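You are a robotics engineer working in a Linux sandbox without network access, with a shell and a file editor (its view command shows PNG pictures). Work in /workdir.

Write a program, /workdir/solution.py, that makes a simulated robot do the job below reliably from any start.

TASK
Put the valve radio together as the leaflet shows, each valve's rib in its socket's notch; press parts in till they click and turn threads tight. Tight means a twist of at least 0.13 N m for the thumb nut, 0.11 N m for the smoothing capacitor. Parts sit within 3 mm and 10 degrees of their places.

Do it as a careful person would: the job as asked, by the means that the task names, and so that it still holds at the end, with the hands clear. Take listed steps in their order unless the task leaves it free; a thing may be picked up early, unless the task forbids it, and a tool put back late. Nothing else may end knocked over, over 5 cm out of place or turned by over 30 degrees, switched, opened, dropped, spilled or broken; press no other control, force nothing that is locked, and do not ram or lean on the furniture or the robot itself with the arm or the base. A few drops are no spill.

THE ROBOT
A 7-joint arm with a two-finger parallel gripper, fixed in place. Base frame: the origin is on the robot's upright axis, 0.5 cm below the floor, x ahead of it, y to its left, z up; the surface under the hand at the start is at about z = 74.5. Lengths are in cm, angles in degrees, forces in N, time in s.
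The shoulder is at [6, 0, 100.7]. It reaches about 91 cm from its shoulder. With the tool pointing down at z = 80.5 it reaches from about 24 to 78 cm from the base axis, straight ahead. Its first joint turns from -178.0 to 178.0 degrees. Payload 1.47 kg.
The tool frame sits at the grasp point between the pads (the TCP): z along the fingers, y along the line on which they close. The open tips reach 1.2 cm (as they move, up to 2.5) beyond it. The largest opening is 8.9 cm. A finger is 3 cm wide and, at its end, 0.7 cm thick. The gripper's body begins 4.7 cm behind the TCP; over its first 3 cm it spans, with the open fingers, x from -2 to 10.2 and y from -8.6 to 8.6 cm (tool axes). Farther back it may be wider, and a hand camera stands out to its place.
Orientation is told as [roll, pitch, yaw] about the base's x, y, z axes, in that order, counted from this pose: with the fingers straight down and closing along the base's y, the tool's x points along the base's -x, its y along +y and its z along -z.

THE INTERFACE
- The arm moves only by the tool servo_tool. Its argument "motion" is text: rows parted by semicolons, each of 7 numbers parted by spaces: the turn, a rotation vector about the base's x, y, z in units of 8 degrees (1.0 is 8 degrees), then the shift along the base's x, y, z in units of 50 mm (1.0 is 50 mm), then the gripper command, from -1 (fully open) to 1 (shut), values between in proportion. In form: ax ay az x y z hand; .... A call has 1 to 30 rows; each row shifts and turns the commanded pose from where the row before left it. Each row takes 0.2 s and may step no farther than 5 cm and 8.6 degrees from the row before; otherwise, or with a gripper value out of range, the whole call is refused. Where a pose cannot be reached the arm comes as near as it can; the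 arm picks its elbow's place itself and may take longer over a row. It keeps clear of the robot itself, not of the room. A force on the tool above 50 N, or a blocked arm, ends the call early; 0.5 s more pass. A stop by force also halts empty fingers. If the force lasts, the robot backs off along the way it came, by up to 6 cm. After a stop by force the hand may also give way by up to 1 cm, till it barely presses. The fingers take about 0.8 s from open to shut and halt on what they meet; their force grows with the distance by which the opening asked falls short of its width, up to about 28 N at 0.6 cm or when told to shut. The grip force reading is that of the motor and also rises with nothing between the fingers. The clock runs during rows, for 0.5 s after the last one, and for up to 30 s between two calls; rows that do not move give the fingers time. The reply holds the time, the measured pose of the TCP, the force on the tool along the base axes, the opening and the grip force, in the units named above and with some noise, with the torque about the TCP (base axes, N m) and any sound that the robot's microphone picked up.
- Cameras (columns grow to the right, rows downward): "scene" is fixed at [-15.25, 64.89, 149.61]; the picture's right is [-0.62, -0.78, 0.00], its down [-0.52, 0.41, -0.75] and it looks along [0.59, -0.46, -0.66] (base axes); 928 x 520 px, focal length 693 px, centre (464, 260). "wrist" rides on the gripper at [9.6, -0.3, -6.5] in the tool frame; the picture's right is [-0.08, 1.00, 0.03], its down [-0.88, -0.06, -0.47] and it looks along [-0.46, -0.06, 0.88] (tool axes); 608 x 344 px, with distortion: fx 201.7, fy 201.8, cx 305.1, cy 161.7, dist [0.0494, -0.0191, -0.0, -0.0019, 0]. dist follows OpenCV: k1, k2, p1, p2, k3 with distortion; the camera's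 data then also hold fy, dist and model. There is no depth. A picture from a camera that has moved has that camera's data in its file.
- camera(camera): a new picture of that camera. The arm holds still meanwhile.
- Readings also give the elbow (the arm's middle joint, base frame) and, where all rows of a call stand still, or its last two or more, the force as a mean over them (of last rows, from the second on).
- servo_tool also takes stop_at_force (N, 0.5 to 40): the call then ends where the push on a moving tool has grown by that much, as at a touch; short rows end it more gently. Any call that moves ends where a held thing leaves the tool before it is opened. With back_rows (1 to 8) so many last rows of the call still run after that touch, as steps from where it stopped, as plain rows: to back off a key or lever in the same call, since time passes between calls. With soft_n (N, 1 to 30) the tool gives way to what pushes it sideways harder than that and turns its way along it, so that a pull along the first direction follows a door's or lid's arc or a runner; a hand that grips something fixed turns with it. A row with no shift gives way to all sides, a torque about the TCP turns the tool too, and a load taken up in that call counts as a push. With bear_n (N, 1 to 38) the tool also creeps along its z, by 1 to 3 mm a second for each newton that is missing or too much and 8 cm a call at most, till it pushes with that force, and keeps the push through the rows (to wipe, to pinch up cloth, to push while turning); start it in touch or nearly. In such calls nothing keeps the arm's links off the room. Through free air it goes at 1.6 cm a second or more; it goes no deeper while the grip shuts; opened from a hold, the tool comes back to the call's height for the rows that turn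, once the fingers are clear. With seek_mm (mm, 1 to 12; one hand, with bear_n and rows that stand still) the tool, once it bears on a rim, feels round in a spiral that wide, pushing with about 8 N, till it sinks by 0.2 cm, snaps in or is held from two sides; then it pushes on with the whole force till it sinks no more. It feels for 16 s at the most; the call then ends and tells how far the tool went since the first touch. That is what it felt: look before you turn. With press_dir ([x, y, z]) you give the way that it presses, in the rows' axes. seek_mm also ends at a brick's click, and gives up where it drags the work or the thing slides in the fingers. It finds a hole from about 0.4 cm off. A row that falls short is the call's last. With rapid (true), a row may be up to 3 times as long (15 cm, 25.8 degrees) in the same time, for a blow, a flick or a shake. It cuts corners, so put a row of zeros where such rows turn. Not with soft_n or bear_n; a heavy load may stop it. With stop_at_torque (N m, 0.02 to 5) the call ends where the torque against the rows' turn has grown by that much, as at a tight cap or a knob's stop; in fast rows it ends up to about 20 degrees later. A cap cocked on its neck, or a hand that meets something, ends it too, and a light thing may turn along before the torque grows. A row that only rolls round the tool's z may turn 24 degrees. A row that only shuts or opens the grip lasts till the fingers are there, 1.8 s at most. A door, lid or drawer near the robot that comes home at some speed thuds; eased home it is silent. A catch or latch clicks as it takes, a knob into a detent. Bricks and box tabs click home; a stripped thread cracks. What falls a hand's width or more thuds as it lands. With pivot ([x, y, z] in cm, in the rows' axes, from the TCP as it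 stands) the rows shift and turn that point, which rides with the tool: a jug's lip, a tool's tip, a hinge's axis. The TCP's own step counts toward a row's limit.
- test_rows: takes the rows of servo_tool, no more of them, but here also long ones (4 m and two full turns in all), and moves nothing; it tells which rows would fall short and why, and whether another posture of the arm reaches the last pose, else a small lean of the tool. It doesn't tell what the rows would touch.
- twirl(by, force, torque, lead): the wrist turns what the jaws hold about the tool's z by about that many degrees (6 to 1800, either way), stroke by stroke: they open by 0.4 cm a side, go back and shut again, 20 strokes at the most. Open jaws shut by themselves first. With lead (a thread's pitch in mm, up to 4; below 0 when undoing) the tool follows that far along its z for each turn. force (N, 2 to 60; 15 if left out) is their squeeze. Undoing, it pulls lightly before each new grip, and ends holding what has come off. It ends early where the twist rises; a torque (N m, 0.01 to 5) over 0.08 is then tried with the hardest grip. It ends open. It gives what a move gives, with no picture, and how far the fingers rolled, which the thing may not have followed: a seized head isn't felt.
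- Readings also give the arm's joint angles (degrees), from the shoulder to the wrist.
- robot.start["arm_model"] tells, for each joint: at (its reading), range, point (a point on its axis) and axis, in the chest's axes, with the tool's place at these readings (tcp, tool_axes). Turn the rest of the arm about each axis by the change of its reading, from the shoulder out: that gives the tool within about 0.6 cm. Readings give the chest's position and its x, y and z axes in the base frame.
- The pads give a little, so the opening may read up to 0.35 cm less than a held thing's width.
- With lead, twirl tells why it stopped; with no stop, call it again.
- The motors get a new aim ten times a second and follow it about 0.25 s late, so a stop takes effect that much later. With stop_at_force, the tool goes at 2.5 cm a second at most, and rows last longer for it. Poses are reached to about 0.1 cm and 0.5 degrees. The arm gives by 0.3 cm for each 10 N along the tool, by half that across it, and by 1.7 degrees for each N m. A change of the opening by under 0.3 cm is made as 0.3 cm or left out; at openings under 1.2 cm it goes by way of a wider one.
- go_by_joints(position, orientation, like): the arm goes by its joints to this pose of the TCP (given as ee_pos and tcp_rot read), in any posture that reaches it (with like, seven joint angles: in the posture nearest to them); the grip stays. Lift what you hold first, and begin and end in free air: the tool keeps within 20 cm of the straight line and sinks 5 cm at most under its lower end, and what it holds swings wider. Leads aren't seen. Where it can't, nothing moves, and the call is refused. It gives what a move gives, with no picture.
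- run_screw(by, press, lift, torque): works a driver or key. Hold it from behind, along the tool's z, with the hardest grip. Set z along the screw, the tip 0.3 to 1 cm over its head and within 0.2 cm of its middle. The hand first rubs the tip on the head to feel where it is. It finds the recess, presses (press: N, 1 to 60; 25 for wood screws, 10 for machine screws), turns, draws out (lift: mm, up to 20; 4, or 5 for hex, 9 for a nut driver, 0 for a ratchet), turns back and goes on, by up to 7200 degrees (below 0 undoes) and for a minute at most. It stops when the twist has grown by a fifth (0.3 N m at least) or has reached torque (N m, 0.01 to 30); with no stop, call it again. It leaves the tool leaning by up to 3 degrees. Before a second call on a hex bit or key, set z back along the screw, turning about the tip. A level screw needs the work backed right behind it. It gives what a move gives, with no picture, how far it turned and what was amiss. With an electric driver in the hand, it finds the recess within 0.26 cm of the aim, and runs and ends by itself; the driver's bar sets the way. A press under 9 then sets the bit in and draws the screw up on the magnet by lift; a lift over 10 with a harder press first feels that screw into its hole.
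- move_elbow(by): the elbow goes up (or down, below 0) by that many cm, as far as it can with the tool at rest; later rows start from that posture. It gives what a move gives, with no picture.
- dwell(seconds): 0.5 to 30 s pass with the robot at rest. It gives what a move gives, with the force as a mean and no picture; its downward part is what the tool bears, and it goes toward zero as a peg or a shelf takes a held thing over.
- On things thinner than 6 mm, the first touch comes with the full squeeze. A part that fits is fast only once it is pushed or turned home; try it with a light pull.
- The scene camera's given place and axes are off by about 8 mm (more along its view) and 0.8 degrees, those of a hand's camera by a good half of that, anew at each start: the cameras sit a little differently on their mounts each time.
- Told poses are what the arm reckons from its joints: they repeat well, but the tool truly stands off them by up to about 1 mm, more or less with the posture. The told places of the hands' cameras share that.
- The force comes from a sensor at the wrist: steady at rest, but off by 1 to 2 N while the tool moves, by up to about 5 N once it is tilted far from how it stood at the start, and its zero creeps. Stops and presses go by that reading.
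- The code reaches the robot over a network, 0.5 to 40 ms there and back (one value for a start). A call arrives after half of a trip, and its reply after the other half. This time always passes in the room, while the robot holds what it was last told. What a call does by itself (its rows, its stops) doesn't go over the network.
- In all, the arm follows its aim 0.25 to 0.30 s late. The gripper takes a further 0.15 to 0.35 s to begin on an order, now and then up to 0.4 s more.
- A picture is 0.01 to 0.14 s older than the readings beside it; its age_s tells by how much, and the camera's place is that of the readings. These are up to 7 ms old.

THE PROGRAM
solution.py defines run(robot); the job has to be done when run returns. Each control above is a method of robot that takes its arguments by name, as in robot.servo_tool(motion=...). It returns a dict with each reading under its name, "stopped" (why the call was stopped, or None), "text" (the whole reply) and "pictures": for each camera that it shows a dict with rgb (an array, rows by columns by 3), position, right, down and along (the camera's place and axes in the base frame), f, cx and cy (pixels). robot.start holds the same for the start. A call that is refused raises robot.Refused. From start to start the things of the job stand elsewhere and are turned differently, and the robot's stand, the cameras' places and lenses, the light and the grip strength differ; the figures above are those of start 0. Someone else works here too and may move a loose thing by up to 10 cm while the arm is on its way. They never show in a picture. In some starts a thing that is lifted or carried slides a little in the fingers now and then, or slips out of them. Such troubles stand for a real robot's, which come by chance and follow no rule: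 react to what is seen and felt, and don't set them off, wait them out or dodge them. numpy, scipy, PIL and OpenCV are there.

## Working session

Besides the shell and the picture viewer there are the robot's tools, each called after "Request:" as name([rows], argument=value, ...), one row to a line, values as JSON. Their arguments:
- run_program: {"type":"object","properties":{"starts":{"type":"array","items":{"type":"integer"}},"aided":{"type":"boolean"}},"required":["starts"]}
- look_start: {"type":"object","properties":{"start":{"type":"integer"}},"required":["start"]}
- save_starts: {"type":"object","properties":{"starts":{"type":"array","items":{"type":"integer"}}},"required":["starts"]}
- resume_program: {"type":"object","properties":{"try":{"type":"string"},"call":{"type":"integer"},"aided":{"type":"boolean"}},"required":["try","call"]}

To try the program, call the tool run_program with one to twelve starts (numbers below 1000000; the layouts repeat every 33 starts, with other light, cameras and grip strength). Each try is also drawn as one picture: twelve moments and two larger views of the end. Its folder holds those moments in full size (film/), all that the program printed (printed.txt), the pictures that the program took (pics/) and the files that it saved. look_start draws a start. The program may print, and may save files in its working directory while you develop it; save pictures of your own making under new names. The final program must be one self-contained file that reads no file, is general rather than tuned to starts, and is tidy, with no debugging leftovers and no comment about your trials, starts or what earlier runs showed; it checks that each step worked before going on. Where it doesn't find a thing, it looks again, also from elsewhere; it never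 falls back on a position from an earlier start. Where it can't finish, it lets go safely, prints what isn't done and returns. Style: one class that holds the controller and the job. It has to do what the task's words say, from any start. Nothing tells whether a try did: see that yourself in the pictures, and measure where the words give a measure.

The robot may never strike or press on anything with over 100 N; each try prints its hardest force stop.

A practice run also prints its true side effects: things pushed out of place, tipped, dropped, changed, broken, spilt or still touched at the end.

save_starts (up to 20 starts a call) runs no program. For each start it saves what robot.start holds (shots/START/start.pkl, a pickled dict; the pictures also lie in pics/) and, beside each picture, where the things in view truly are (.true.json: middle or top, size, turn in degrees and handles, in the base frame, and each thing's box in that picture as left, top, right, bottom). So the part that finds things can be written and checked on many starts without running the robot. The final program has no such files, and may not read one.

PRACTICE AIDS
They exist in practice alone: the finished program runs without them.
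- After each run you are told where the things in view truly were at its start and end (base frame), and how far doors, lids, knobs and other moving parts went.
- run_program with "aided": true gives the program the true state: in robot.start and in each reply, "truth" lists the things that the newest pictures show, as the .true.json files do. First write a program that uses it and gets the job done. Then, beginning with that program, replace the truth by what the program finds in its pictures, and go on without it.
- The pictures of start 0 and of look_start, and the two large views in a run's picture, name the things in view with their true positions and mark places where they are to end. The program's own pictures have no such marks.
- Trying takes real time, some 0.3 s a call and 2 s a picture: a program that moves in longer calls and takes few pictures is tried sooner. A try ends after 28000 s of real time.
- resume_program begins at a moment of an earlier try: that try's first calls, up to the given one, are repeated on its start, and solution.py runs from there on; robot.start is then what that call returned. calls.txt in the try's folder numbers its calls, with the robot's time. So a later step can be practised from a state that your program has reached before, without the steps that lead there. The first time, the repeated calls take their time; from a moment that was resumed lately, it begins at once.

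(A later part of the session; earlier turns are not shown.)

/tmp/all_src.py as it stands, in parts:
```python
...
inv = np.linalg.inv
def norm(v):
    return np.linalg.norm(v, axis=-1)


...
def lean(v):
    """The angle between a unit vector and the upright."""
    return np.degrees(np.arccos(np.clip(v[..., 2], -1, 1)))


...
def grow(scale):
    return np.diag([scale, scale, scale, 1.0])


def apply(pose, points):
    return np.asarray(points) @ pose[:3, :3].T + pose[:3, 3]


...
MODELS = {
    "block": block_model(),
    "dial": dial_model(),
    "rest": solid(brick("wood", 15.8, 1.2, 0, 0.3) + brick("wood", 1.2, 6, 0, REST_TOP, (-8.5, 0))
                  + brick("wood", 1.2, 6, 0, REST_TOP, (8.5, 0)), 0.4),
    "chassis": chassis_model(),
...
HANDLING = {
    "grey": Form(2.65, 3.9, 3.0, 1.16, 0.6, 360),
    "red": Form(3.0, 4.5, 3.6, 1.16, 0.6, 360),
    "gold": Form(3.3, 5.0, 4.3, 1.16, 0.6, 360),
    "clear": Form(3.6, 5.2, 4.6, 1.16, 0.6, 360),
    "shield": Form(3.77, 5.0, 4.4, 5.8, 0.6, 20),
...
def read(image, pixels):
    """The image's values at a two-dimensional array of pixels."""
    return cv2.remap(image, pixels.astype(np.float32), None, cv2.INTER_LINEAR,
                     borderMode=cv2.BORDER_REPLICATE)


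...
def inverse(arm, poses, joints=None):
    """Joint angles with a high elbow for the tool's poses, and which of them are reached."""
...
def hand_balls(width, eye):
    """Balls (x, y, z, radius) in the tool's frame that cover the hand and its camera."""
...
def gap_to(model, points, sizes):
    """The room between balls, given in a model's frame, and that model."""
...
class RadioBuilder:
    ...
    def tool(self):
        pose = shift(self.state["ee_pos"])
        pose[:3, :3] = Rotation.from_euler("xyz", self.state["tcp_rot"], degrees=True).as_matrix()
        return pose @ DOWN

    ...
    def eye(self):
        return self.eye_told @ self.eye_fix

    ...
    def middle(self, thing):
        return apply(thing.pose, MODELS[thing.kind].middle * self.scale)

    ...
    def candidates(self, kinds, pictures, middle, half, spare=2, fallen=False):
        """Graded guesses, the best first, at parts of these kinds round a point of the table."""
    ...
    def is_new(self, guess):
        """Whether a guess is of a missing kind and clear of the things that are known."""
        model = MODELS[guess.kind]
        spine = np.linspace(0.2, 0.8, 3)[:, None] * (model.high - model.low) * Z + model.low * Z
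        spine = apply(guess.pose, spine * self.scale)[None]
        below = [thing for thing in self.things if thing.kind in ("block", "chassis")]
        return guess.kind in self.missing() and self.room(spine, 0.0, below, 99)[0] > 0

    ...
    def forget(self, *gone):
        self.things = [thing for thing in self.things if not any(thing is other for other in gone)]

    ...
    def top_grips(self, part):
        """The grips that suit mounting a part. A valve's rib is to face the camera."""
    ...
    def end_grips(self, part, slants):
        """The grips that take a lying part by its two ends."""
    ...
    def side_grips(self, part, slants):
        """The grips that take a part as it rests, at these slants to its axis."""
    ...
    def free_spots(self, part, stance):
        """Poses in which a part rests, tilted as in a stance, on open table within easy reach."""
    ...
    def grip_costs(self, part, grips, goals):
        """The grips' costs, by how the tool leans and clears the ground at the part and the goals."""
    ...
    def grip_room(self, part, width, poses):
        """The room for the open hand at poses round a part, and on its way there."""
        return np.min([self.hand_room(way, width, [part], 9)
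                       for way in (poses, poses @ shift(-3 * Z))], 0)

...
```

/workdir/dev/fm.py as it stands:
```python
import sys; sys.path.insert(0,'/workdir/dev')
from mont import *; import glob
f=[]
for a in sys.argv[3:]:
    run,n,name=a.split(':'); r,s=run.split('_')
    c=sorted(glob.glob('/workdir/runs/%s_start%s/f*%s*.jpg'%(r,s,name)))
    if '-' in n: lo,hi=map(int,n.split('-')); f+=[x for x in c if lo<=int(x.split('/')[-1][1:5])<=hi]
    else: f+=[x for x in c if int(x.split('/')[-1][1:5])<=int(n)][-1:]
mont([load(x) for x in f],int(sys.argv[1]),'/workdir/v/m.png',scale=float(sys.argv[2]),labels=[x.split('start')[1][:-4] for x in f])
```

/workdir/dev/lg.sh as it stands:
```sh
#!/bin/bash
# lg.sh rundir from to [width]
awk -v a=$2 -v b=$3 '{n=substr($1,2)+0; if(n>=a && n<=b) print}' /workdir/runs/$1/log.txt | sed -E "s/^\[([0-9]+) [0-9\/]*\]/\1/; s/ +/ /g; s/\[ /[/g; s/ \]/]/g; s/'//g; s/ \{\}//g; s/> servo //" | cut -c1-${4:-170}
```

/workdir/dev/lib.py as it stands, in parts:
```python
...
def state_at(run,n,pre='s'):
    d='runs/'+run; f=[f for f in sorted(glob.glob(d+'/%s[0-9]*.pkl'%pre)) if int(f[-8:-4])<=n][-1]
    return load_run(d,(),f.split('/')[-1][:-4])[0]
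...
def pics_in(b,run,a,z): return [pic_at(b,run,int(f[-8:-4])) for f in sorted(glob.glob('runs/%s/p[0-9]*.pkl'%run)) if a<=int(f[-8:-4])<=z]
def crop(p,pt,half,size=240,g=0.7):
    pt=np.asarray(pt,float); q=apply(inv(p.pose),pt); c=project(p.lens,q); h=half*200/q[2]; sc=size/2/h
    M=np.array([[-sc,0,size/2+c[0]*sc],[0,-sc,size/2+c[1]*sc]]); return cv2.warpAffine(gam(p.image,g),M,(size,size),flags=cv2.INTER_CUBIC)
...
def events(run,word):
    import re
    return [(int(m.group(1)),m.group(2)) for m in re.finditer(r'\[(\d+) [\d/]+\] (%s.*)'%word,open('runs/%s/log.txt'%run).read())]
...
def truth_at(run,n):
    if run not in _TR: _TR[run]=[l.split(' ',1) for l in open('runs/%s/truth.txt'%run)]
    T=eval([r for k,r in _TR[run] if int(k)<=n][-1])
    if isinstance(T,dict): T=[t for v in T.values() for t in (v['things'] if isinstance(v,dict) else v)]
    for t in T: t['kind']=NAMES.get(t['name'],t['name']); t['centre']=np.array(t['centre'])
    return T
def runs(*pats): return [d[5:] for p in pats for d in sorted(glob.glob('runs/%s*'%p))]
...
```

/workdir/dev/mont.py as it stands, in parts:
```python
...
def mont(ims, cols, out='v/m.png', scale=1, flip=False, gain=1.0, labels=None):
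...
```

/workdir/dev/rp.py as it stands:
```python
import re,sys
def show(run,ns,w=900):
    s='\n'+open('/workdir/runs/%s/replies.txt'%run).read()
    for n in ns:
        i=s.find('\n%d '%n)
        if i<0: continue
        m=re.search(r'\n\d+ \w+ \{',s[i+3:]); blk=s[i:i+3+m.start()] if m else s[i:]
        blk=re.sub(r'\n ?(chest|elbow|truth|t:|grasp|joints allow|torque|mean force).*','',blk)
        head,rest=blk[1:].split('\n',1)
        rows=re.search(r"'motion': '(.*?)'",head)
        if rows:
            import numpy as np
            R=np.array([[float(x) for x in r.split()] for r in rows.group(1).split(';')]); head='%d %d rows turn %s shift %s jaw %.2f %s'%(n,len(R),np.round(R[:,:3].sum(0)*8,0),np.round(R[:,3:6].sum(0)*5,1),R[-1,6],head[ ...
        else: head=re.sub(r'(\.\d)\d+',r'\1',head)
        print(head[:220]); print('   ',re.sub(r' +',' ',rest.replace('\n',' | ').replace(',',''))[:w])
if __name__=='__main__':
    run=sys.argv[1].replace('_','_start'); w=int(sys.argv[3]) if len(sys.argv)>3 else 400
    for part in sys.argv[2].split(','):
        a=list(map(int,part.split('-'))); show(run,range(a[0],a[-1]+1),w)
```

View /workdir/v/m.png

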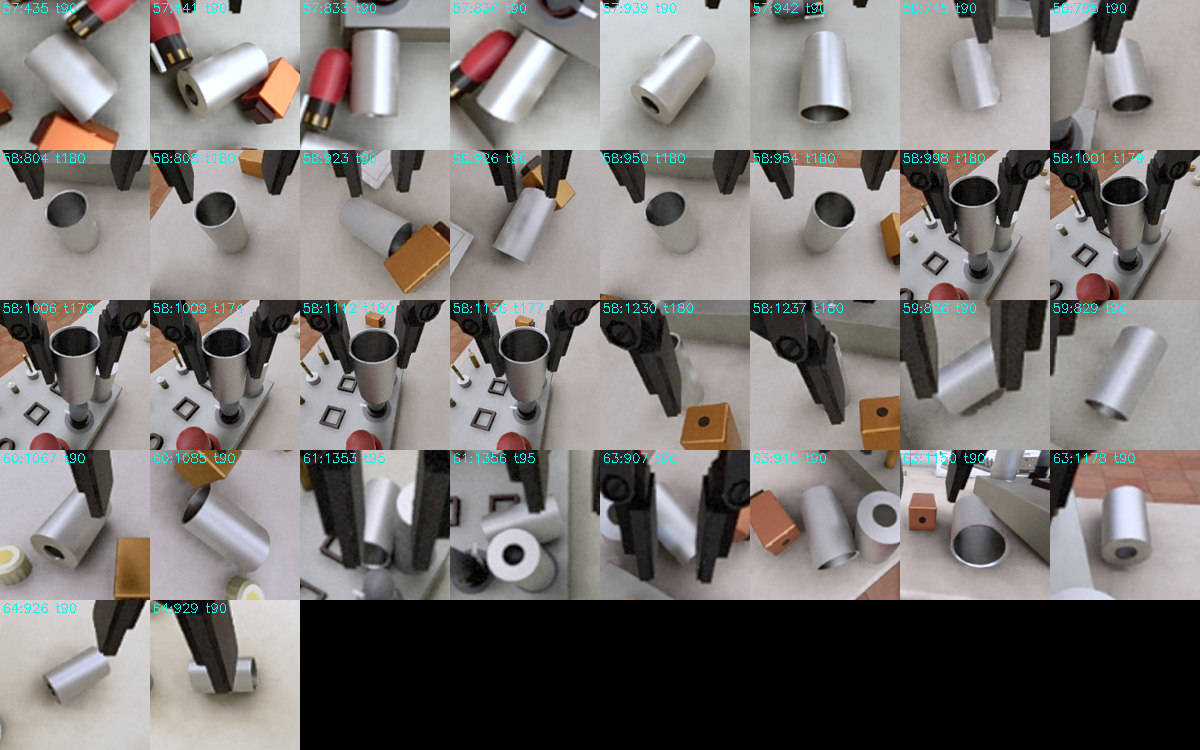

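```bash
cd /workdir && dev/lg.sh 019_start57 2400 2620 110 | grep -v "bear\|chassis"; echo; dev/lg.sh 019_start59 1930 2150 110 | grep -v "bear\|chassis"; rm -f v/m.png; python3 dev/fm.py 8 0.5 019_57:2400-2600:nut 019_59:1930-2135:nut
```

```text
2400 > move_ {by: 10} z 85.01 F [-0.7 0.4 0.7] T [-0.05 -0.11 0.] open 2.92 {out of reach, approached as far a
2402 > twirl {by: 165, force: 20, lead: 1.2, torque: 0.18} z 84.96 F [-0.8 0.2 0.9] T [-0.02 -0.14 -0.01] open
2403 > move_ {by: 10} z 84.96 F [-0.9 0.1 0.9] T [-0.01 -0.14 -0.01] open 2.92 {out of reach, approached as fa
2405 > twirl {by: 165, force: 20, lead: 1.2, torque: 0.18} z 84.92 F [-0.7 0.2 0.8] T [-0.03 -0.12 -0.01] open
2411 top at -0.05
2412 DONE nut True -0.05
2420 look nut [(-1.0, 0.31, 103)] [45.61 6.69 77.12] 
2420 plan nut 7.51 lean 3.99 3.99 to [58.63 0.33 75.59] 103.99
2424 last look 0.26 [0.05 0.1]
2427 TROUBLE the nut is not in the fingers as it should be [(mount, 1881), (insert, 1861), (make_ready, 1757),
2448 look nut [(0.65, 0.58, 87)] [59.1 3.94 75.31] 
2454 look nut [(0.64, 0.43, 109)] [52.26 0.8 75.26] 
2454 stock nut 0.43 [52.26 0.8 75.26] 109.37
2460 look shield [(0.28, 0.2, 23)] [38.43 26.11 81.59] 
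2466 look shield [(0.26, 0.19, 74)] [36.78 25.8 80.67] 
2473 look shield [(0.31, 0.18, 25)] [38.42 25.87 81.67] 
2479 look shield [(0.33, 0.12, 8)] [40.72 23.58 81.95] 
2486 look shield [(0.27, 0.15, 87)] [32.04 26.65 80.09] 
2492 look nut [(0.74, 0.51, 86)] [55.25 1.02 75.43] 
2498 look nut [(0.71, 0.69, 95)] [54.68 -2.27 74.94] 
2498 plan nut 25.58 lean 5.76 5.76 to [58.57 -2.8 75.45] 95.76
2502 last look 0.18 [-0.22 -0.13]
2503 TROUBLE the fingers met something beside the nut [(mount, 1881), (insert, 1861), (make_ready, 1757), (tak
2514 look nut [(0.81, 0.58, 93)] [58.23 3.01 75.41] 
2520 look nut [(0.71, 0.51, 106)] [52.31 0.74 75.31] 
2520 plan nut 8.48 lean 56.81 16.0 to [60.45 0.34 74.92] 34.0
2525 last look 0.53 [0.07 -0.25]
2528 TROUBLE the nut is not in the fingers as it should be [(mount, 1881), (insert, 1861), (make_ready, 1757),
2543 stock nut 0.58 [54.12 -2.69 75.1] 82.76
2551 look shield [(0.45, 0.1, 0)] [43.48 13.8 77.19] 
2557 look shield [(0.33, 0.29, 0)] [54.45 25.83 77.69] 
2565 look shield [(0.46, 0.09, 0)] [43.48 13.81 77.2] 
2572 look shield [(0.52, 0.08, 0)] [29.24 12.24 77.61] 
2579 look shield [(0.31, 0.06, 0)] [60.62 -21.35 77.63] 
2586 look nut [(0.7, 0.6, 92)] [57.28 2.48 75.41] 
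2592 look nut [(0.72, 0.51, 75)] [54.14 -2.75 74.99] 
2592 plan nut 6.37 lean 25.49 16.0 to [57.96 -2.15 74.92] 34.0
2596 last look 0.54 [-0.15 -0.03]
2597 TROUBLE the fingers met something beside the nut [(mount, 1881), (insert, 1861), (make_ready, 1757), (tak
2608 look nut [(0.78, 0.56, 87)] [57.84 2.7 75.4] 
2614 look nut [(0.72, 0.46, 104)] [51.92 0.1 75.] 
2614 plan nut 27.55 lean 5.24 5.24 to [60.23 -0.34 75.61] 104.76
2618 last look 0.41 [0.05 -0.08]
2619 TROUBLE the fingers met something beside the nut [(mount, 1881), (insert, 1861), (make_ready, 1757), (tak

1934 look nut [(0.78, 0.72, 90)] [59.01 -13.04 75.52] 
1940 look nut [(0.75, 0.68, 89)] [59.01 -13.03 75.51] 
1940 plan nut 5.01 lean 4.89 51.0 to [59.53 -14.31 75.13] 34.0
1944 last look 0.44 [0.06 0.02]
1945 TROUBLE the fingers met something beside the nut [(mount, 1881), (insert, 1861), (make_ready, 1757), (tak
1956 look nut [(0.67, 0.7, 0)] [37.28 63.94 75.16] 
1956 plan nut 2.14 lean 0.0 0.02 to [28.73 32.05 82.06] 0.02
1960 last look 0.91 [-0.03 0.01]
1967 in hand nut 0.66 0.75 [-0.19 0. 0.23] [-0. 3.23 -0.]
1969 LEFT nut 0.5 of 0.9
1974 > move_ {by: 10} z 85.13 F [0.1 0.6 0.] T [-0.07 0.03 0.01] open 2.69 {out of reach, approached as far as
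1976 > twirl {by: 165, force: 20, lead: 1.2, torque: 0.18} z 84.98 F [0.1 0.6 0.] T [-0.06 0.04 0.01] open 2.8
1977 > move_ {by: 10} z 84.98 F [0.1 0.6 -0.1] T [-0.07 0.04 0.01] open 2.87 {out of reach, approached as far 
1979 > twirl {by: 165, force: 20, lead: 1.2, torque: 0.18} z 84.93 F [0. 0.5 -0.1] T [-0.06 0.01 -0.01] open 2
1980 > move_ {by: 10} z 84.93 F [0.1 0.5 -0.1] T [-0.06 0.03 -0.01] open 2.87 {out of reach, approached as far
1982 > twirl {by: 165, force: 20, lead: 1.2, torque: 0.18} z 84.91 F [0.2 0.4 0.] T [-0.03 0.04 0.01] open 2.7
1983 > move_ {by: 10} z 84.90 F [0.1 0.3 0.] T [-0.02 0.03 0.] open 2.75 {out of reach, approached as far as t
1985 > twirl {by: 165, force: 20, lead: 1.2, torque: 0.18} z 84.87 F [0.2 0.4 -0.1] T [-0.04 0.04 0.] open 2.8
1986 > move_ {by: 10} z 84.87 F [0.2 0.4 -0.1] T [-0.04 0.05 0.] open 2.87 {out of reach, approached as far as
1988 > twirl {by: 165, force: 20, lead: 1.2, torque: 0.18} z 84.85 F [0.1 0.4 -0.1] T [-0.05 0.02 0.] open 2.8
1989 > move_ {by: 10} z 84.85 F [0. 0.4 -0.1] T [-0.04 0.01 0.01] open 2.84 {out of reach, approached as far a
1991 > twirl {by: 165, force: 20, lead: 1.2, torque: 0.18} z 84.81 F [0.1 0.4 0.2] T [-0.02 0.03 0.01] open 2.
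1992 > move_ {by: 10} z 84.82 F [0.1 0.3 -0.2] T [-0.01 0.03 0.] open 2.75 {out of reach, approached as far as
1994 > twirl {by: 165, force: 20, lead: 1.2, torque: 0.18} z 84.77 F [0.1 0.4 0.1] T [-0.03 0.03 0.01] open 2.
1995 > move_ {by: 10} z 84.77 F [0. 0.4 0.] T [-0.03 0.02 0.01] open 2.87 {out of reach, approached as far as 
1997 > twirl {by: 165, force: 20, lead: 1.2, torque: 0.18} z 84.71 F [0. 0.4 0.] T [-0.03 0.02 0.01] open 2.87
1998 > move_ {by: 10} z 84.71 F [0. 0.5 0.] T [-0.05 0.02 0.01] open 2.87 {out of reach, approached as far as 
2000 > twirl {by: 165, force: 20, lead: 1.2, torque: 0.18} z 84.64 F [0. 0.7 0.1] T [-0.08 0.01 0.01] open 2.7
2001 > move_ {by: 10} z 84.64 F [0.1 0.7 0.1] T [-0.07 0.03 0.] open 2.75 {out of reach, approached as far as 
2003 > twirl {by: 165, force: 20, lead: 1.2, torque: 0.18} z 84.62 F [-0.1 0.4 0.] T [-0.06 -0.01 0.01] open 2
2004 > move_ {by: 10} z 84.62 F [0. 0.6 0.] T [-0.06 0. 0.01] open 2.87 {out of reach, approached as far as th
2006 > twirl {by: 165, force: 20, lead: 1.2, torque: 0.18} z 84.58 F [0. 0.7 0.] T [-0.08 0. 0.] open 2.87 {fi
2007 > move_ {by: 10} z 84.58 F [-0.2 0.6 0.] T [-0.07 -0.02 0.] open 2.87 {out of reach, approached as far as
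2009 > twirl {by: 165, force: 20, lead: 1.2, torque: 0.18} z 84.54 F [0.7 0.5 1.5] T [-0.05 0.02 0.01] open 2.
2010 > move_ {by: 10} z 84.54 F [0.7 0.7 1.7] T [-0.07 0.01 0.01] open 2.75 {out of reach, approached as far a
2012 > twirl {by: 165, force: 20, lead: 1.2, torque: 0.18} z 84.56 F [0. 0.6 0.] T [-0.05 0.01 0.01] open 2.84
2013 > move_ {by: 10} z 84.56 F [-0.1 0.7 0.] T [-0.06 0.01 0.] open 2.84 {out of reach, approached as far as 
2015 > twirl {by: 165, force: 20, lead: 1.2, torque: 0.18} z 84.56 F [0.1 0.3 -0.1] T [-0.02 0.04 0.01] open 2
2016 > move_ {by: 10} z 84.56 F [-0.1 0.4 -0.3] T [-0.04 0.01 0.] open 2.92 {out of reach, approached as far a
2018 > twirl {by: 165, force: 20, lead: 1.2, torque: 0.18} z 84.56 F [0. 0.5 0.] T [-0.05 0.01 0.] open 2.81 {
2024 top at -0.05
2025 DONE nut True -0.05
2032 look nut [(-1.0, 0.71, 90)] [59.02 -13.04 75.51] 
2032 plan nut 4.76 lean 5.63 51.0 to [59.53 -14.31 75.13] 34.0
2036 last look 0.45 [0.01 0.]
2037 TROUBLE the fingers met something beside the nut [(mount, 1881), (insert, 1861), (make_ready, 1757), (tak
2048 look nut [(0.75, 0.73, 90)] [59.05 -13.02 75.5] 
2048 plan nut 6.11 lean 33.39 23.0 to [59.1 -14.71 75.13] 34.0
2052 last look 0.87 [-0.04 0.02]
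2053 TROUBLE the fingers met something beside the nut [(mount, 1881), (insert, 1861), (make_ready, 1757), (tak
2065 look nut [(0.76, 0.67, 90)] [59.04 -13.02 75.52] 
2065 plan nut 6.97 lean 33.14 23.0 to [61.74 -9.87 75.13] 34.0
2070 last look 0.86 [-0. -0.04]
2077 put down 1.05
2085 look nut [(0.74, 0.67, 93)] [58.03 -9.49 75.53] 
2092 look nut [(0.69, 0.45, 88)] [64.38 -5.98 75.71] 
2092 plan nut 4.56 lean 3.97 51.0 to [59.36 -11.77 75.13] 34.0
2097 last look 0.06 [0.02 0.14]
2100 z 79.64 F [0. 0.5 0.6] T [-0.03 0.02 -0.01] open 0.00 {stopped: stopped in row 3: the held thing left the
2100 TROUBLE a move was stopped: stopped in row 3: the held thing left the tool; the commanded pose is now the
2115 stock nut 0.68 [58.55 -8.83 75.18] 84.85
2121 look nut [(0.69, 0.43, 86)] [64.93 -5.63 75.64] 
2127 look nut [(0.65, 0.36, 105)] [61.18 -11.59 75.47] 
2127 plan nut 4.33 lean 14.31 14.31 to [59.17 -15.08 75.81] 105.69
2131 last look 0.4 [0.21 -0.16]
2132 TROUBLE the fingers met something beside the nut [(mount, 1881), (insert, 1861), (make_ready, 1757), (tak
2143 look nut [(0.68, 0.41, 85)] [64.75 -6.3 75.61] 
2149 look nut [(0.75, 0.46, 100)] [61.7 -11.82 75.53] 
2149 plan nut 10.9 lean 15.88 51.0 to [59.22 -12.36 75.13] 34.0
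```

View /workdir/v/m.png

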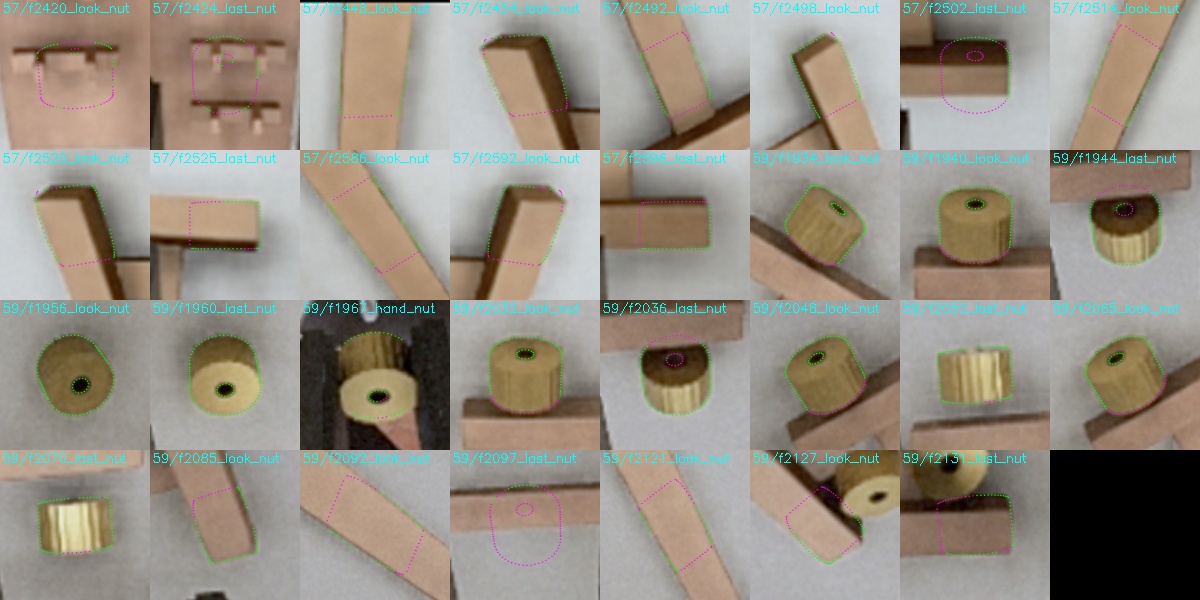

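```bash
cd /workdir && cat > /tmp/ng.py <<'E'
exec(open('/workdir/dev/lib.py').read())
import re
ims=[];L=[]
for run in runs('019'):
    last=None
    for n,t in events(run,'TROUBLE there is no way'):
        kind=t.split()[8]
        b=state_at(run,n,'s'); part=b.things[-1]
        if last is not None and norm(b.middle(part)-last)<2: continue
        last=b.middle(part)
        P=pics_in(b,run,n-14,n)[-2:]
        ims+=[crop(p,last,8,200) for p in P][:1]; L+=['%s:%d %s %d'%(run[-2:],n,kind,lean(part.pose[:3,2]))]
print(len(ims)); mont(ims[:36],6,labels=L)
E
rm -f v/m.png; python3 /tmp/ng.py
```

```text
23
```

View /workdir/v/m.png

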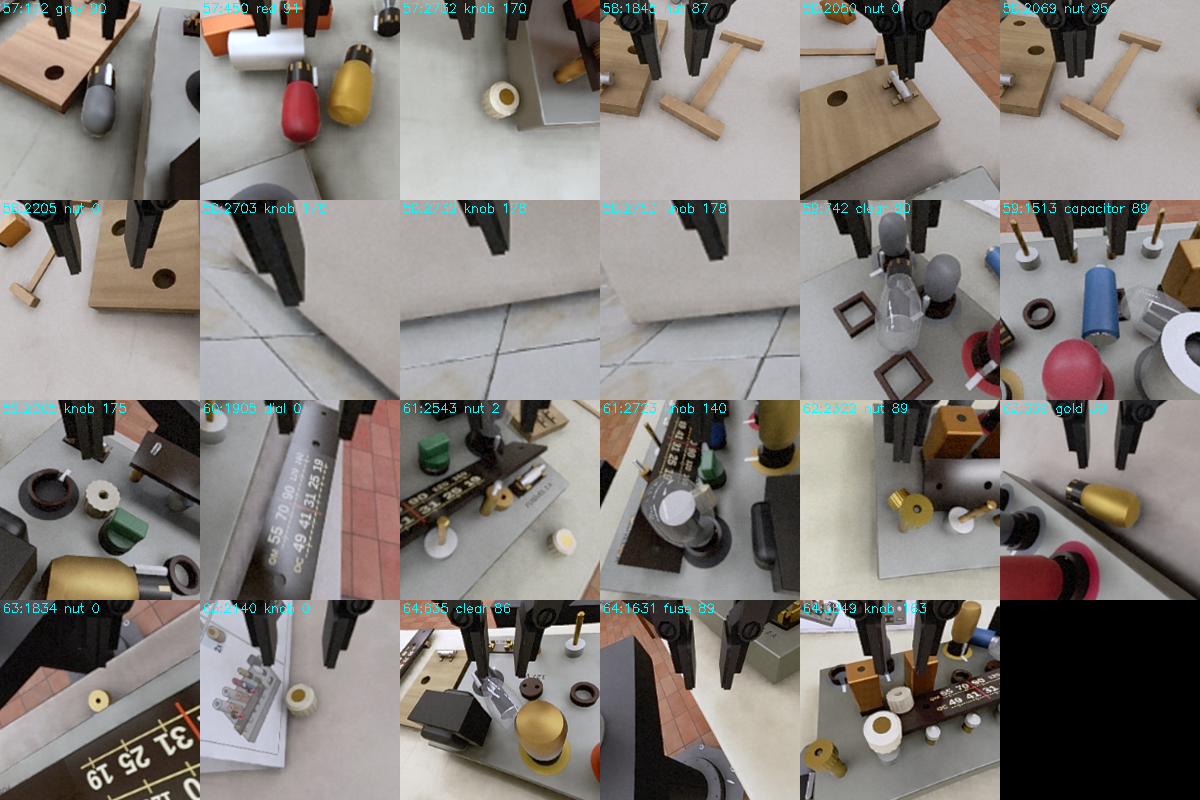

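```bash
cd /workdir && cat > /tmp/ng2.py <<'E'
exec(open('/workdir/dev/lib.py').read()); log=lambda *a:None
C='57:172 57:450 57:2732 59:742 59:1513 59:2265 60:1905 61:2543 61:2723 62:2322 63:669 63:1834 63:2140 64:635 64:3849'.split()
for c in C:
    s,n=c.split(':'); run='019_start'+s; b=state_at(run,int(n),'s'); part=b.things[-1]; form=HANDLING[part.kind]
    out=[]
    H=MODELS[part.kind].high[2]
    for margin in (1.4,0.7):
        best=-9
        if part.kind=='dial': G=[b.top_grips(part)]
        else:
            G=[]
            for side in ([form.side] if margin>1 else [form.side,H*0.3,H*0.5,H*0.8]):
                HANDLING[part.kind]=form._replace(side=side); G.append(b.side_grips(part,range(0,181,10)))
            HANDLING[part.kind]=form
            if abs(part.pose[2,2])<0.3: G.append(b.end_grips(part,range(-60,61,10)))
        r=[]
        for g in G:
            spots=b.free_spots(part,part.pose); costs=b.grip_costs(part,g,spots); ok=np.flatnonzero(costs<np.inf)
            ok=ok[np.random.default_rng(0).permutation(len(ok))[:1500]]
            if not len(ok): r.append(-9); continue
            poses=part.pose@g.poses[ok]; room=b.grip_room(part,g.width+margin,poses); reach=inverse(b.arm,poses)[1]
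            r.append(round(float(np.where(reach,room,-9).max()),2))
        out.append(r)
    print(c,part.kind,int(lean(part.pose[:3,2])),out,flush=True)
E
python3 /tmp/ng2.py
```

```text
57:172 grey 90 [[0.01, -0.26], [0.32, -0.25, -0.06, 0.51, -0.15]]
57:450 red 91 [[-0.35, -0.93], [-0.25, 0.16, -0.15, -0.09, -0.6]]
57:2732 knob 170 [[0.52], [0.56, 0.61, 0.56, -1.36]]
59:742 clear 80 [[-0.18, -0.56], [-0.07, -0.42, -0.42, 0.9, -0.53]]
59:1513 capacitor 89 [[-0.21, -0.15], [-0.09, 0.26, -0.14, -0.07, -0.16]]
59:2265 knob 175 [[0.02], [0.03, 0.33, 0.05, -0.12]]
60:1905 dial 0 [[-0.47], [-0.27]]
61:2543 nut 2 [[-0.34], [-0.32, -9, -0.34, -0.32]]
61:2723 knob 140 [[-0.35], [-0.32, -0.16, -0.3, -0.43]]
62:2322 nut 89 [[-0.04, -0.6], [0.14, 0.27, 0.16, 0.04, -0.41]]
63:669 gold 89 [[-1.54, -1.76], [-1.73, -1.77, -1.75, -1.72, -1.94]]
63:1834 nut 0 [[0.09], [0.13, -9, 0.13, 0.16]]
63:2140 knob 0 [[0.57], [0.55, -0.02, 0.53, 0.62]]
64:635 clear 86 [[-0.56, -0.5], [-0.37, -0.17, -0.4, 0.19, -0.5]]
64:3849 knob 163 [[-0.17], [-0.1, 0.05, -0.09, -0.62]]
```

```bash
cd /workdir && dev/lg.sh 019_start59 544 600 110 | grep -v "bear\|chassis"; python3 dev/rp.py 019_59 572 300; dev/lg.sh 019_start64 1214 1375 100 | grep -v "bear\|chassis" | head -12;  dev/lg.sh 019_start64 1632 1800 100 | grep -v "bear\|chassis\|block\|last\|hole"; dev/lg.sh 019_start58 1380 1392 100; dev/lg.sh 019_start62 2837 3027 90 | grep -v "bear\|chassis"; rm -f v/m.png; python3 dev/fm.py 7 0.6 019_59:560-572:gold 019_64:1640-1790:look_plug 019_58:1380-1392:can 019_62:2837-3027:knob
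```

```text
544 DROP gold [47.1 25.35 20.51]
545 TROUBLE dropped on purpose [(mount, 1881), (insert, 1865), (travel, 2049), (travel, 1059), (glide, 961), (
560 stock gold 0.55 [48.63 19.78 79.89] 87.42
566 look gold [(0.63, 0.59, 90)] [48.56 19.76 79.85] 
566 plan gold 11.48 lean 32.99 58.0 to [16.89 52.91 74.61] 0.0
571 last look 0.0 [0. 0.]
572 TROUBLE the fingers met something beside the gold [(mount, 1881), (insert, 1861), (make_ready, 1757), (tak
583 look gold [(0.6, 0.55, 91)] [48.52 19.78 79.89] 
583 plan gold 12.46 lean 27.55 65.0 to [61.89 25.41 74.61] 0.0
588 last look 0.0 [0. 0.]
589 TROUBLE the fingers met something beside the gold [(mount, 1881), (insert, 1861), (make_ready, 1757), (tak
600 look gold [(0.63, 0.57, 90)] [48.53 19.76 79.89] 
600 plan gold 15.7 lean 32.97 58.0 to [16.89 52.91 74.61] 0.0
572 9 rows turn [ 0. -0. -0.] shift [-1.6  0.6 -3. ] jaw -0.01 , 'stop_at_force': 6.0} 
    ee_pos: [51.48 18.76 83.98] | tcp_rot: [0.1 -33.0 158.4] | force: [-3.8 0.2 1.8] | opening: 4.52 | joint angles: [14.3 33.9 -0.7 91.9 18.8 82.7 28.0] | stopped in row 5: the force on the tool changed by as much as was asked; the commanded pose now lies on the row's line as far along as the tool got
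1214 DROP capacitor [44.98 7.92 21.06]
1215 TROUBLE dropped on purpose [(mount, 1881), (insert, 1865), (travel, 2049), (travel, 1059), (gli
1237 look capacitor [(-1.0, 0.04, 0)] [58.8 16.57 77.82] 
1375 GIVE UP (capacitor,) the capacitor was not found [(insert, 1861), (make_ready, 1739), (locate, 
1645 look plug [(0.72, 0.8, 92)] [67.58 0.47 75.89] [1. -0.01 -0.05]
1645 plan plug 2.32 lean 7.23 7.23 to [58.94 -12.1 76.02] 92.77
1655 put down -0.1
1669 look plug [(0.79, 0.79, 93)] [58.92 -10.51 75.95] [1. 0.01 -0.05]
1669 plan plug 3.73 lean 53.08 40.0 to [42.53 -12.09 75.38] 0.0
1682 put down -0.0
1696 look plug [(0.88, 0.8, 0)] [42.64 -12.1 76.96] [0. 0. 1.]
1696 plan plug 1.22 lean 0.0 0.0 to [42.54 -12.11 75.41] 0.0
1706 put down -0.02
1720 look plug [(0.8, 0.83, 0)] [42.61 -12.07 76.98] [0. -0. 1.]
1720 plan plug 0.82 lean 0.0 0.0 to [42.54 -12.1 75.38] 0.0
1730 put down 0.02
1744 look plug [(0.79, 0.83, 0)] [42.61 -12.08 76.94] [0. -0. 1.]
1744 plan plug 0.9 lean 0.0 0.0 to [42.53 -12.11 75.39] 0.0
1754 put down -0.07
1768 look plug [(0.8, 0.81, 0)] [42.62 -12.15 76.98] [0. -0. 1.]
1768 plan plug 0.83 lean 0.0 0.0 to [42.54 -12.1 75.39] 0.0
1778 put down 0.01
1780 TROUBLE the plug does not stay as it is put [(mount, 1881), (insert, 1861), (make_ready, 1759)]
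1797 look plug [(0.81, 0.84, 0)] [42.59 -12.12 76.99] [0. -0. 1.]
1797 plan plug 0.81 lean 0.0 0.0 to [42.54 -12.1 75.37] 0.0
1384 look can [(0.71, 0.64, 77)] [50.37 -7.19 81.51] 
1384 plan can 10.94 lean 60.0 60.0 to [2.9 -47.68 76.44] 77.36
1389 last look 0.67 [0.01 0.11]
1392 TROUBLE the can is not in the fingers as it should be [(mount, 1881), (insert, 1861), (make_rea
2837 DROP knob [32.31 -3.72 13.91]
2838 TROUBLE dropped on purpose [(mount, 1881), (insert, 1865), (travel, 2049), (travel, 1
2860 look knob [(0.36, 0.17, 0)] [23.81 -0.92 74.38] 
2867 look knob [(0.28, 0.07, 0)] [22.64 -18.22 74.46] 
2874 look shield [(0.5, 0.2, 1)] [44.41 7.77 82.71] 
2880 look shield [(0.26, 0.16, 1)] [42.62 15.34 81.36] 
2886 look shield [(-1.0, 0.35, 89)] [33.4 3.19 80.8] 
2886 stock shield 0.35 [33.4 3.19 80.8] 89.6
2893 look knob [(0.36, 0.16, 0)] [23.76 -0.99 74.24] 
2900 look knob [(0.27, 0.07, 0)] [22.57 -18.31 74.33] 
2909 look knob [(0.31, 0.11, 179)] [30.87 12.48 74.4] 
2960 look knob [(0.5, 0.25, 0)] [47.36 -37.14 74.57] 
2966 look knob [(0.45, 0.29, 0)] [48.43 -32.42 74.39] 
2972 look knob [(0.44, 0.26, 0)] [42.52 -34.96 74.39] 
2978 look knob [(0.43, 0.31, 0)] [33.45 -35.9 73.64] 
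2984 look knob [(0.43, 0.24, 0)] [34.36 -31.67 74.41] 
2990 look knob [(0.5, 0.26, 0)] [47.37 -37.11 74.53] 
2996 look knob [(0.46, 0.31, 0)] [48.26 -32.38 74.38] 
3002 look knob [(0.5, 0.38, 0)] [47.47 -37.08 74.43] 
3002 stock knob 0.38 [47.47 -37.08 74.43] 0.0
3008 look knob [(0.46, 0.19, 0)] [43.63 -27.75 74.37] 
3014 look knob [(0.38, 0.3, 0)] [48.27 -32.87 73.63] 
3020 look knob [(0.5, 0.35, 0)] [47.45 -37.16 74.44] 
3020 plan knob 2.26 lean 0.0 0.0 to [46.1 -38.98 73.47] 0.0
3024 last look 0.25 [-0.22 -0.03]
3027 TROUBLE the knob is not in the fingers as it should be [(mount, 1881), (insert, 1861)
```

View /workdir/v/m.png

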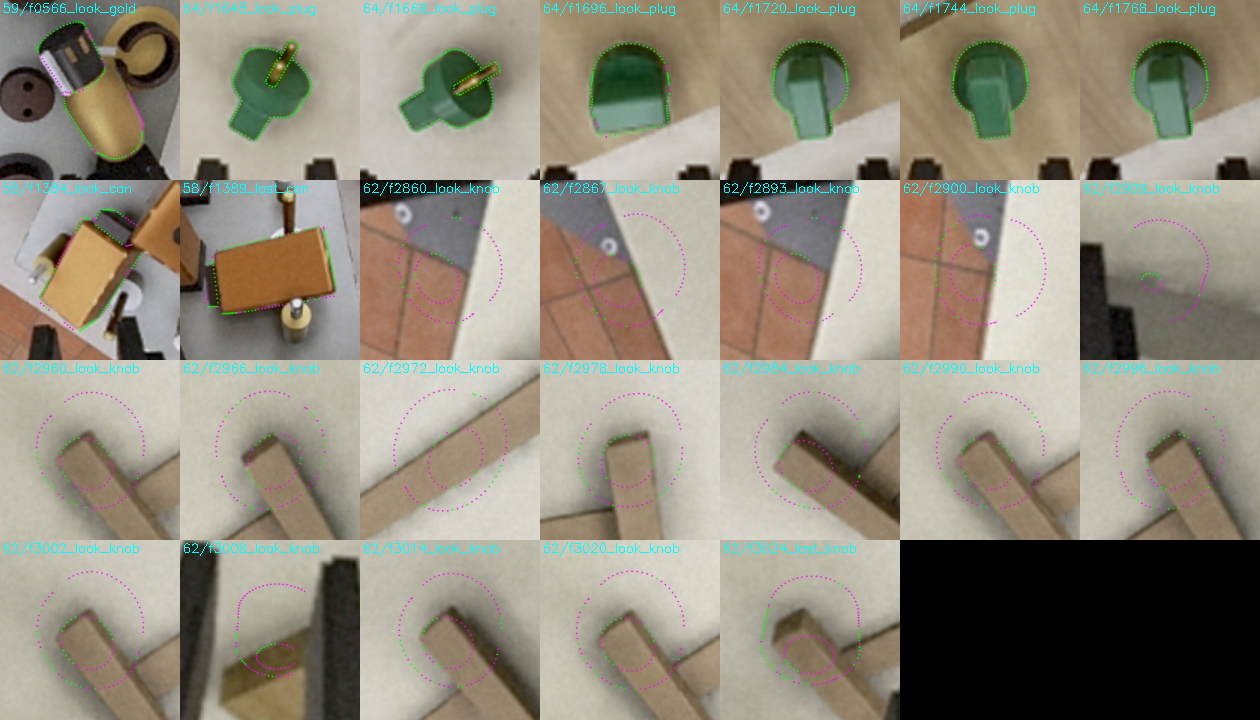

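```bash
cd /workdir && cat > /tmp/c59.py <<'E'
exec(open('/workdir/dev/lib.py').read()); log=lambda *a:None
for run in runs('019'):
  for n,t in events(run,'TROUBLE the fingers met'):
    kind=t.split()[7]
    if (run[-2:],kind) not in (('59','gold'),('57','grey'),('63','shield')): continue
    b=state_at(run,n,'t'); balls=hand_balls(b.width,b.eye[:3,3]); P=apply(b.tool,balls[:,:3]); out=[]
    for th in b.things:
        g=gap_to(MODELS[th.kind],apply(inv(th.pose@grow(b.scale)),P),balls[:,3]/b.scale); i=g.argmin()
        if g[i]<1.5: out.append('%s %.2f ball %s at %s'%(th.kind,g[i],balls[i].round(1),apply(inv(b.chassis.pose),P[i]).round(1)))
    F=np.array(b.state['force']); T=np.array(b.state['torque']); R=b.tool[:3,:3]
    print(run[-2:],n,kind,'F',(F@R).round(1),'T',(T@R*100).round(0),out)
E
python3 /tmp/c59.py | sed 's/  */ /g'
cat > dev/refind.py <<'E'
import os; os.environ['OMP_NUM_THREADS']=os.environ['OPENBLAS_NUM_THREADS']='1'
exec(open('/workdir/dev/lib.py').read()); cv2.setNumThreads(1); log=lambda *a:None
def cases(run,kinds):
    for n,t in events(run,'DROP'):
        kind=t.split()[1]
        if kind not in kinds and 'all' not in kinds: continue
        b=state_at(run,n+2,'t'); at=np.r_[b.tool[:2,3],b.table]; b.forget(b.held); b.held=None; b.setbacks=1
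        P=pics_in(b,run,n,n+24)[1:4]
        known=[b.middle(t) for t in b.things if t.kind==kind]
        T=[t for p in P for t in truth_at(run,p.n) if t['kind']==kind and all(norm((t['centre']-k)[:2])>1 for k in known)]
        if T and T[-1]['centre'][2]>b.table-1 and np.abs(T[-1]['centre']-at).max()<24: yield b,n,kind,at,P,T[-1]
def one(run):
    R=[]
    for b,n,kind,at,P,T in cases(run,sys.argv[2].split(',')):
        C=[c for c in b.candidates([kind],P,at,24,3,True) if b.is_new(c)]; places=[]; hit=None
        for c in C:
            if norm(b.middle(c)-T['centre'])<3: hit=c; break
            if all(norm(b.middle(c)-p)>3 for p in places): places.append(b.middle(c))
        R.append((kind,'%s:%d'%(run[-2:],n),apply(inv(b.chassis.pose),T['centre']).round(0),T['tilt'],hit and (len(places),round(float(hit.score),2),round(float(hit.grade),2),int(lean(hit.pose[:3,2])))))
    return R
if __name__=='__main__':
    from multiprocessing import Pool
    with Pool(2) as p: R=sum(p.map(one,runs(*sys.argv[1].split(',')),1),[])
    good=collections.Counter()
    for r in sorted(R,key=lambda r:r[0]):
        if r[4] and r[4][0]==0 and r[4][2]>0.3: good[r[0]]+=1
        else: print(*r)
    print(dict(good))
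E
time python3 dev/refind.py 019 all
```

```text
57 211 grey F [ 1.1 -1.2 -0.1] T [10. -8. -1.] ['chassis 0.48 ball [-1.2 2.3 2.1 0.4] at [18.3 3.1 2.1]', 'block 0.02 ball [ 1.2 -2.3 2.1 0.4] at [23.4 1.8 1.8]', 'grey 0.74 ball [-0.4 2.3 2.1 0.4] at [18.5 2.3 2.2]']
57 281 grey F [ 0.7 -1.7 -1. ] T [ 6. -6. 2.] ['chassis 0.55 ball [-1.2 2.3 2.1 0.4] at [18.4 3.1 2.4]', 'block 0.02 ball [ 1.2 -2.3 2.1 0.4] at [23.4 1.7 1.9]', 'grey 0.56 ball [1.2 2.3 2.1 0.4] at [18.8 0.8 1.9]']
59 572 gold F [-4. 1.2 0.5] T [ -1. -10. 18.] ['chassis 0.35 ball [ 1.2 2.6 -0.4 0.4] at [11.3 4.2 9. ]', 'gold 1.21 ball [1.2 2.6 2. 0.4] at [10.2 3.4 7. ]']
59 589 gold F [-3.7 -0.1 1.2] T [ 2. -12. 14.] ['chassis 0.36 ball [1.2 2.6 1.2 0.4] at [10.9 3.5 7.9]']
59 606 gold F [-2.3 0.5 1.7] T [ 2. -15. 13.] ['chassis 0.27 ball [1.2 2.6 1.2 0.4] at [10.9 3.7 8.1]']
59 623 gold F [-2.2 0.4 1. ] T [ 2. -15. 13.] ['chassis 0.35 ball [1.2 2.6 1.2 0.4] at [10.9 3.9 8.3]']
59 640 gold F [-4.8 0.7 -0.6] T [-4. -9. 16.] ['chassis 0.34 ball [1.2 2.6 1.2 0.4] at [11. 3.4 7.9]']
59 657 gold F [-3.6 -0.5 0.1] T [ -0. -11. 13.] ['chassis 0.34 ball [1.2 2.6 1.2 0.4] at [11. 3.5 8. ]']
can 60:1097 [-11.   0.   7.] 0 (0, 0.36, 0.2, 48)
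capacitor 64:1214 [9. 5. 6.] 102 (2, 0.12, 0.08, 78)
clear 57:706 [-7. -3.  5.] 85 (2, 0.29, 0.31, 81)
clear 58:633 [-27.  -3.   2.] 94 (0, 0.52, 0.27, 0)
clear 61:825 [19. -4.  2.] 85 (0, 0.36, 0.2, 95)
dial 57:2189 [-4. -6.  7.] 0 (1, 0.27, 0.29, 31)
gold 63:521 [-4. 14.  4.] 180 (0, 0.28, 0.1, 91)
grey 63:266 [-18.  20.   1.] 89 None
knob 60:2288 [-10.  -6.   9.] 0 None
knob 60:2701 [-10.  -6.   9.] 0 None
knob 62:2409 [-11.  -6.   9.] 0 None
knob 62:2837 [-11.  -6.   9.] 0 None
knob 64:3425 [-10.  -6.   9.] 0 (1, 0.37, 0.4, 87)
knob 64:3773 [-8. -2.  6.] 159 (1, 0.55, 0.34, 96)
nut 58:1796 [-13.  -7.   9.] 0 None
red 58:361 [26. -1.  3.] 90 (0, 0.21, 0.26, 79)
shield 57:970 [-8.  7.  7.] 0 None
shield 60:763 [-14.   6.   7.] 0 (7, 0.15, 0.11, 2)
shield 61:932 [-13.   6.   7.] 0 None
shield 61:1343 [-14.   6.   7.] 0 (8, 0.28, 0.07, 1)
shield 63:891 [-24.  -7.   2.] 90 (3, 0.34, 0.27, 90)
shield 64:710 [-14.   7.   7.] 0 None
{'can': 13, 'capacitor': 6, 'clear': 4, 'dial': 7, 'gold': 7, 'grey': 13, 'knob': 6, 'nut': 7, 'red': 7, 'shield': 3}
real	2m34.103s
user	4m50.364s
sys	0m2.040s
```

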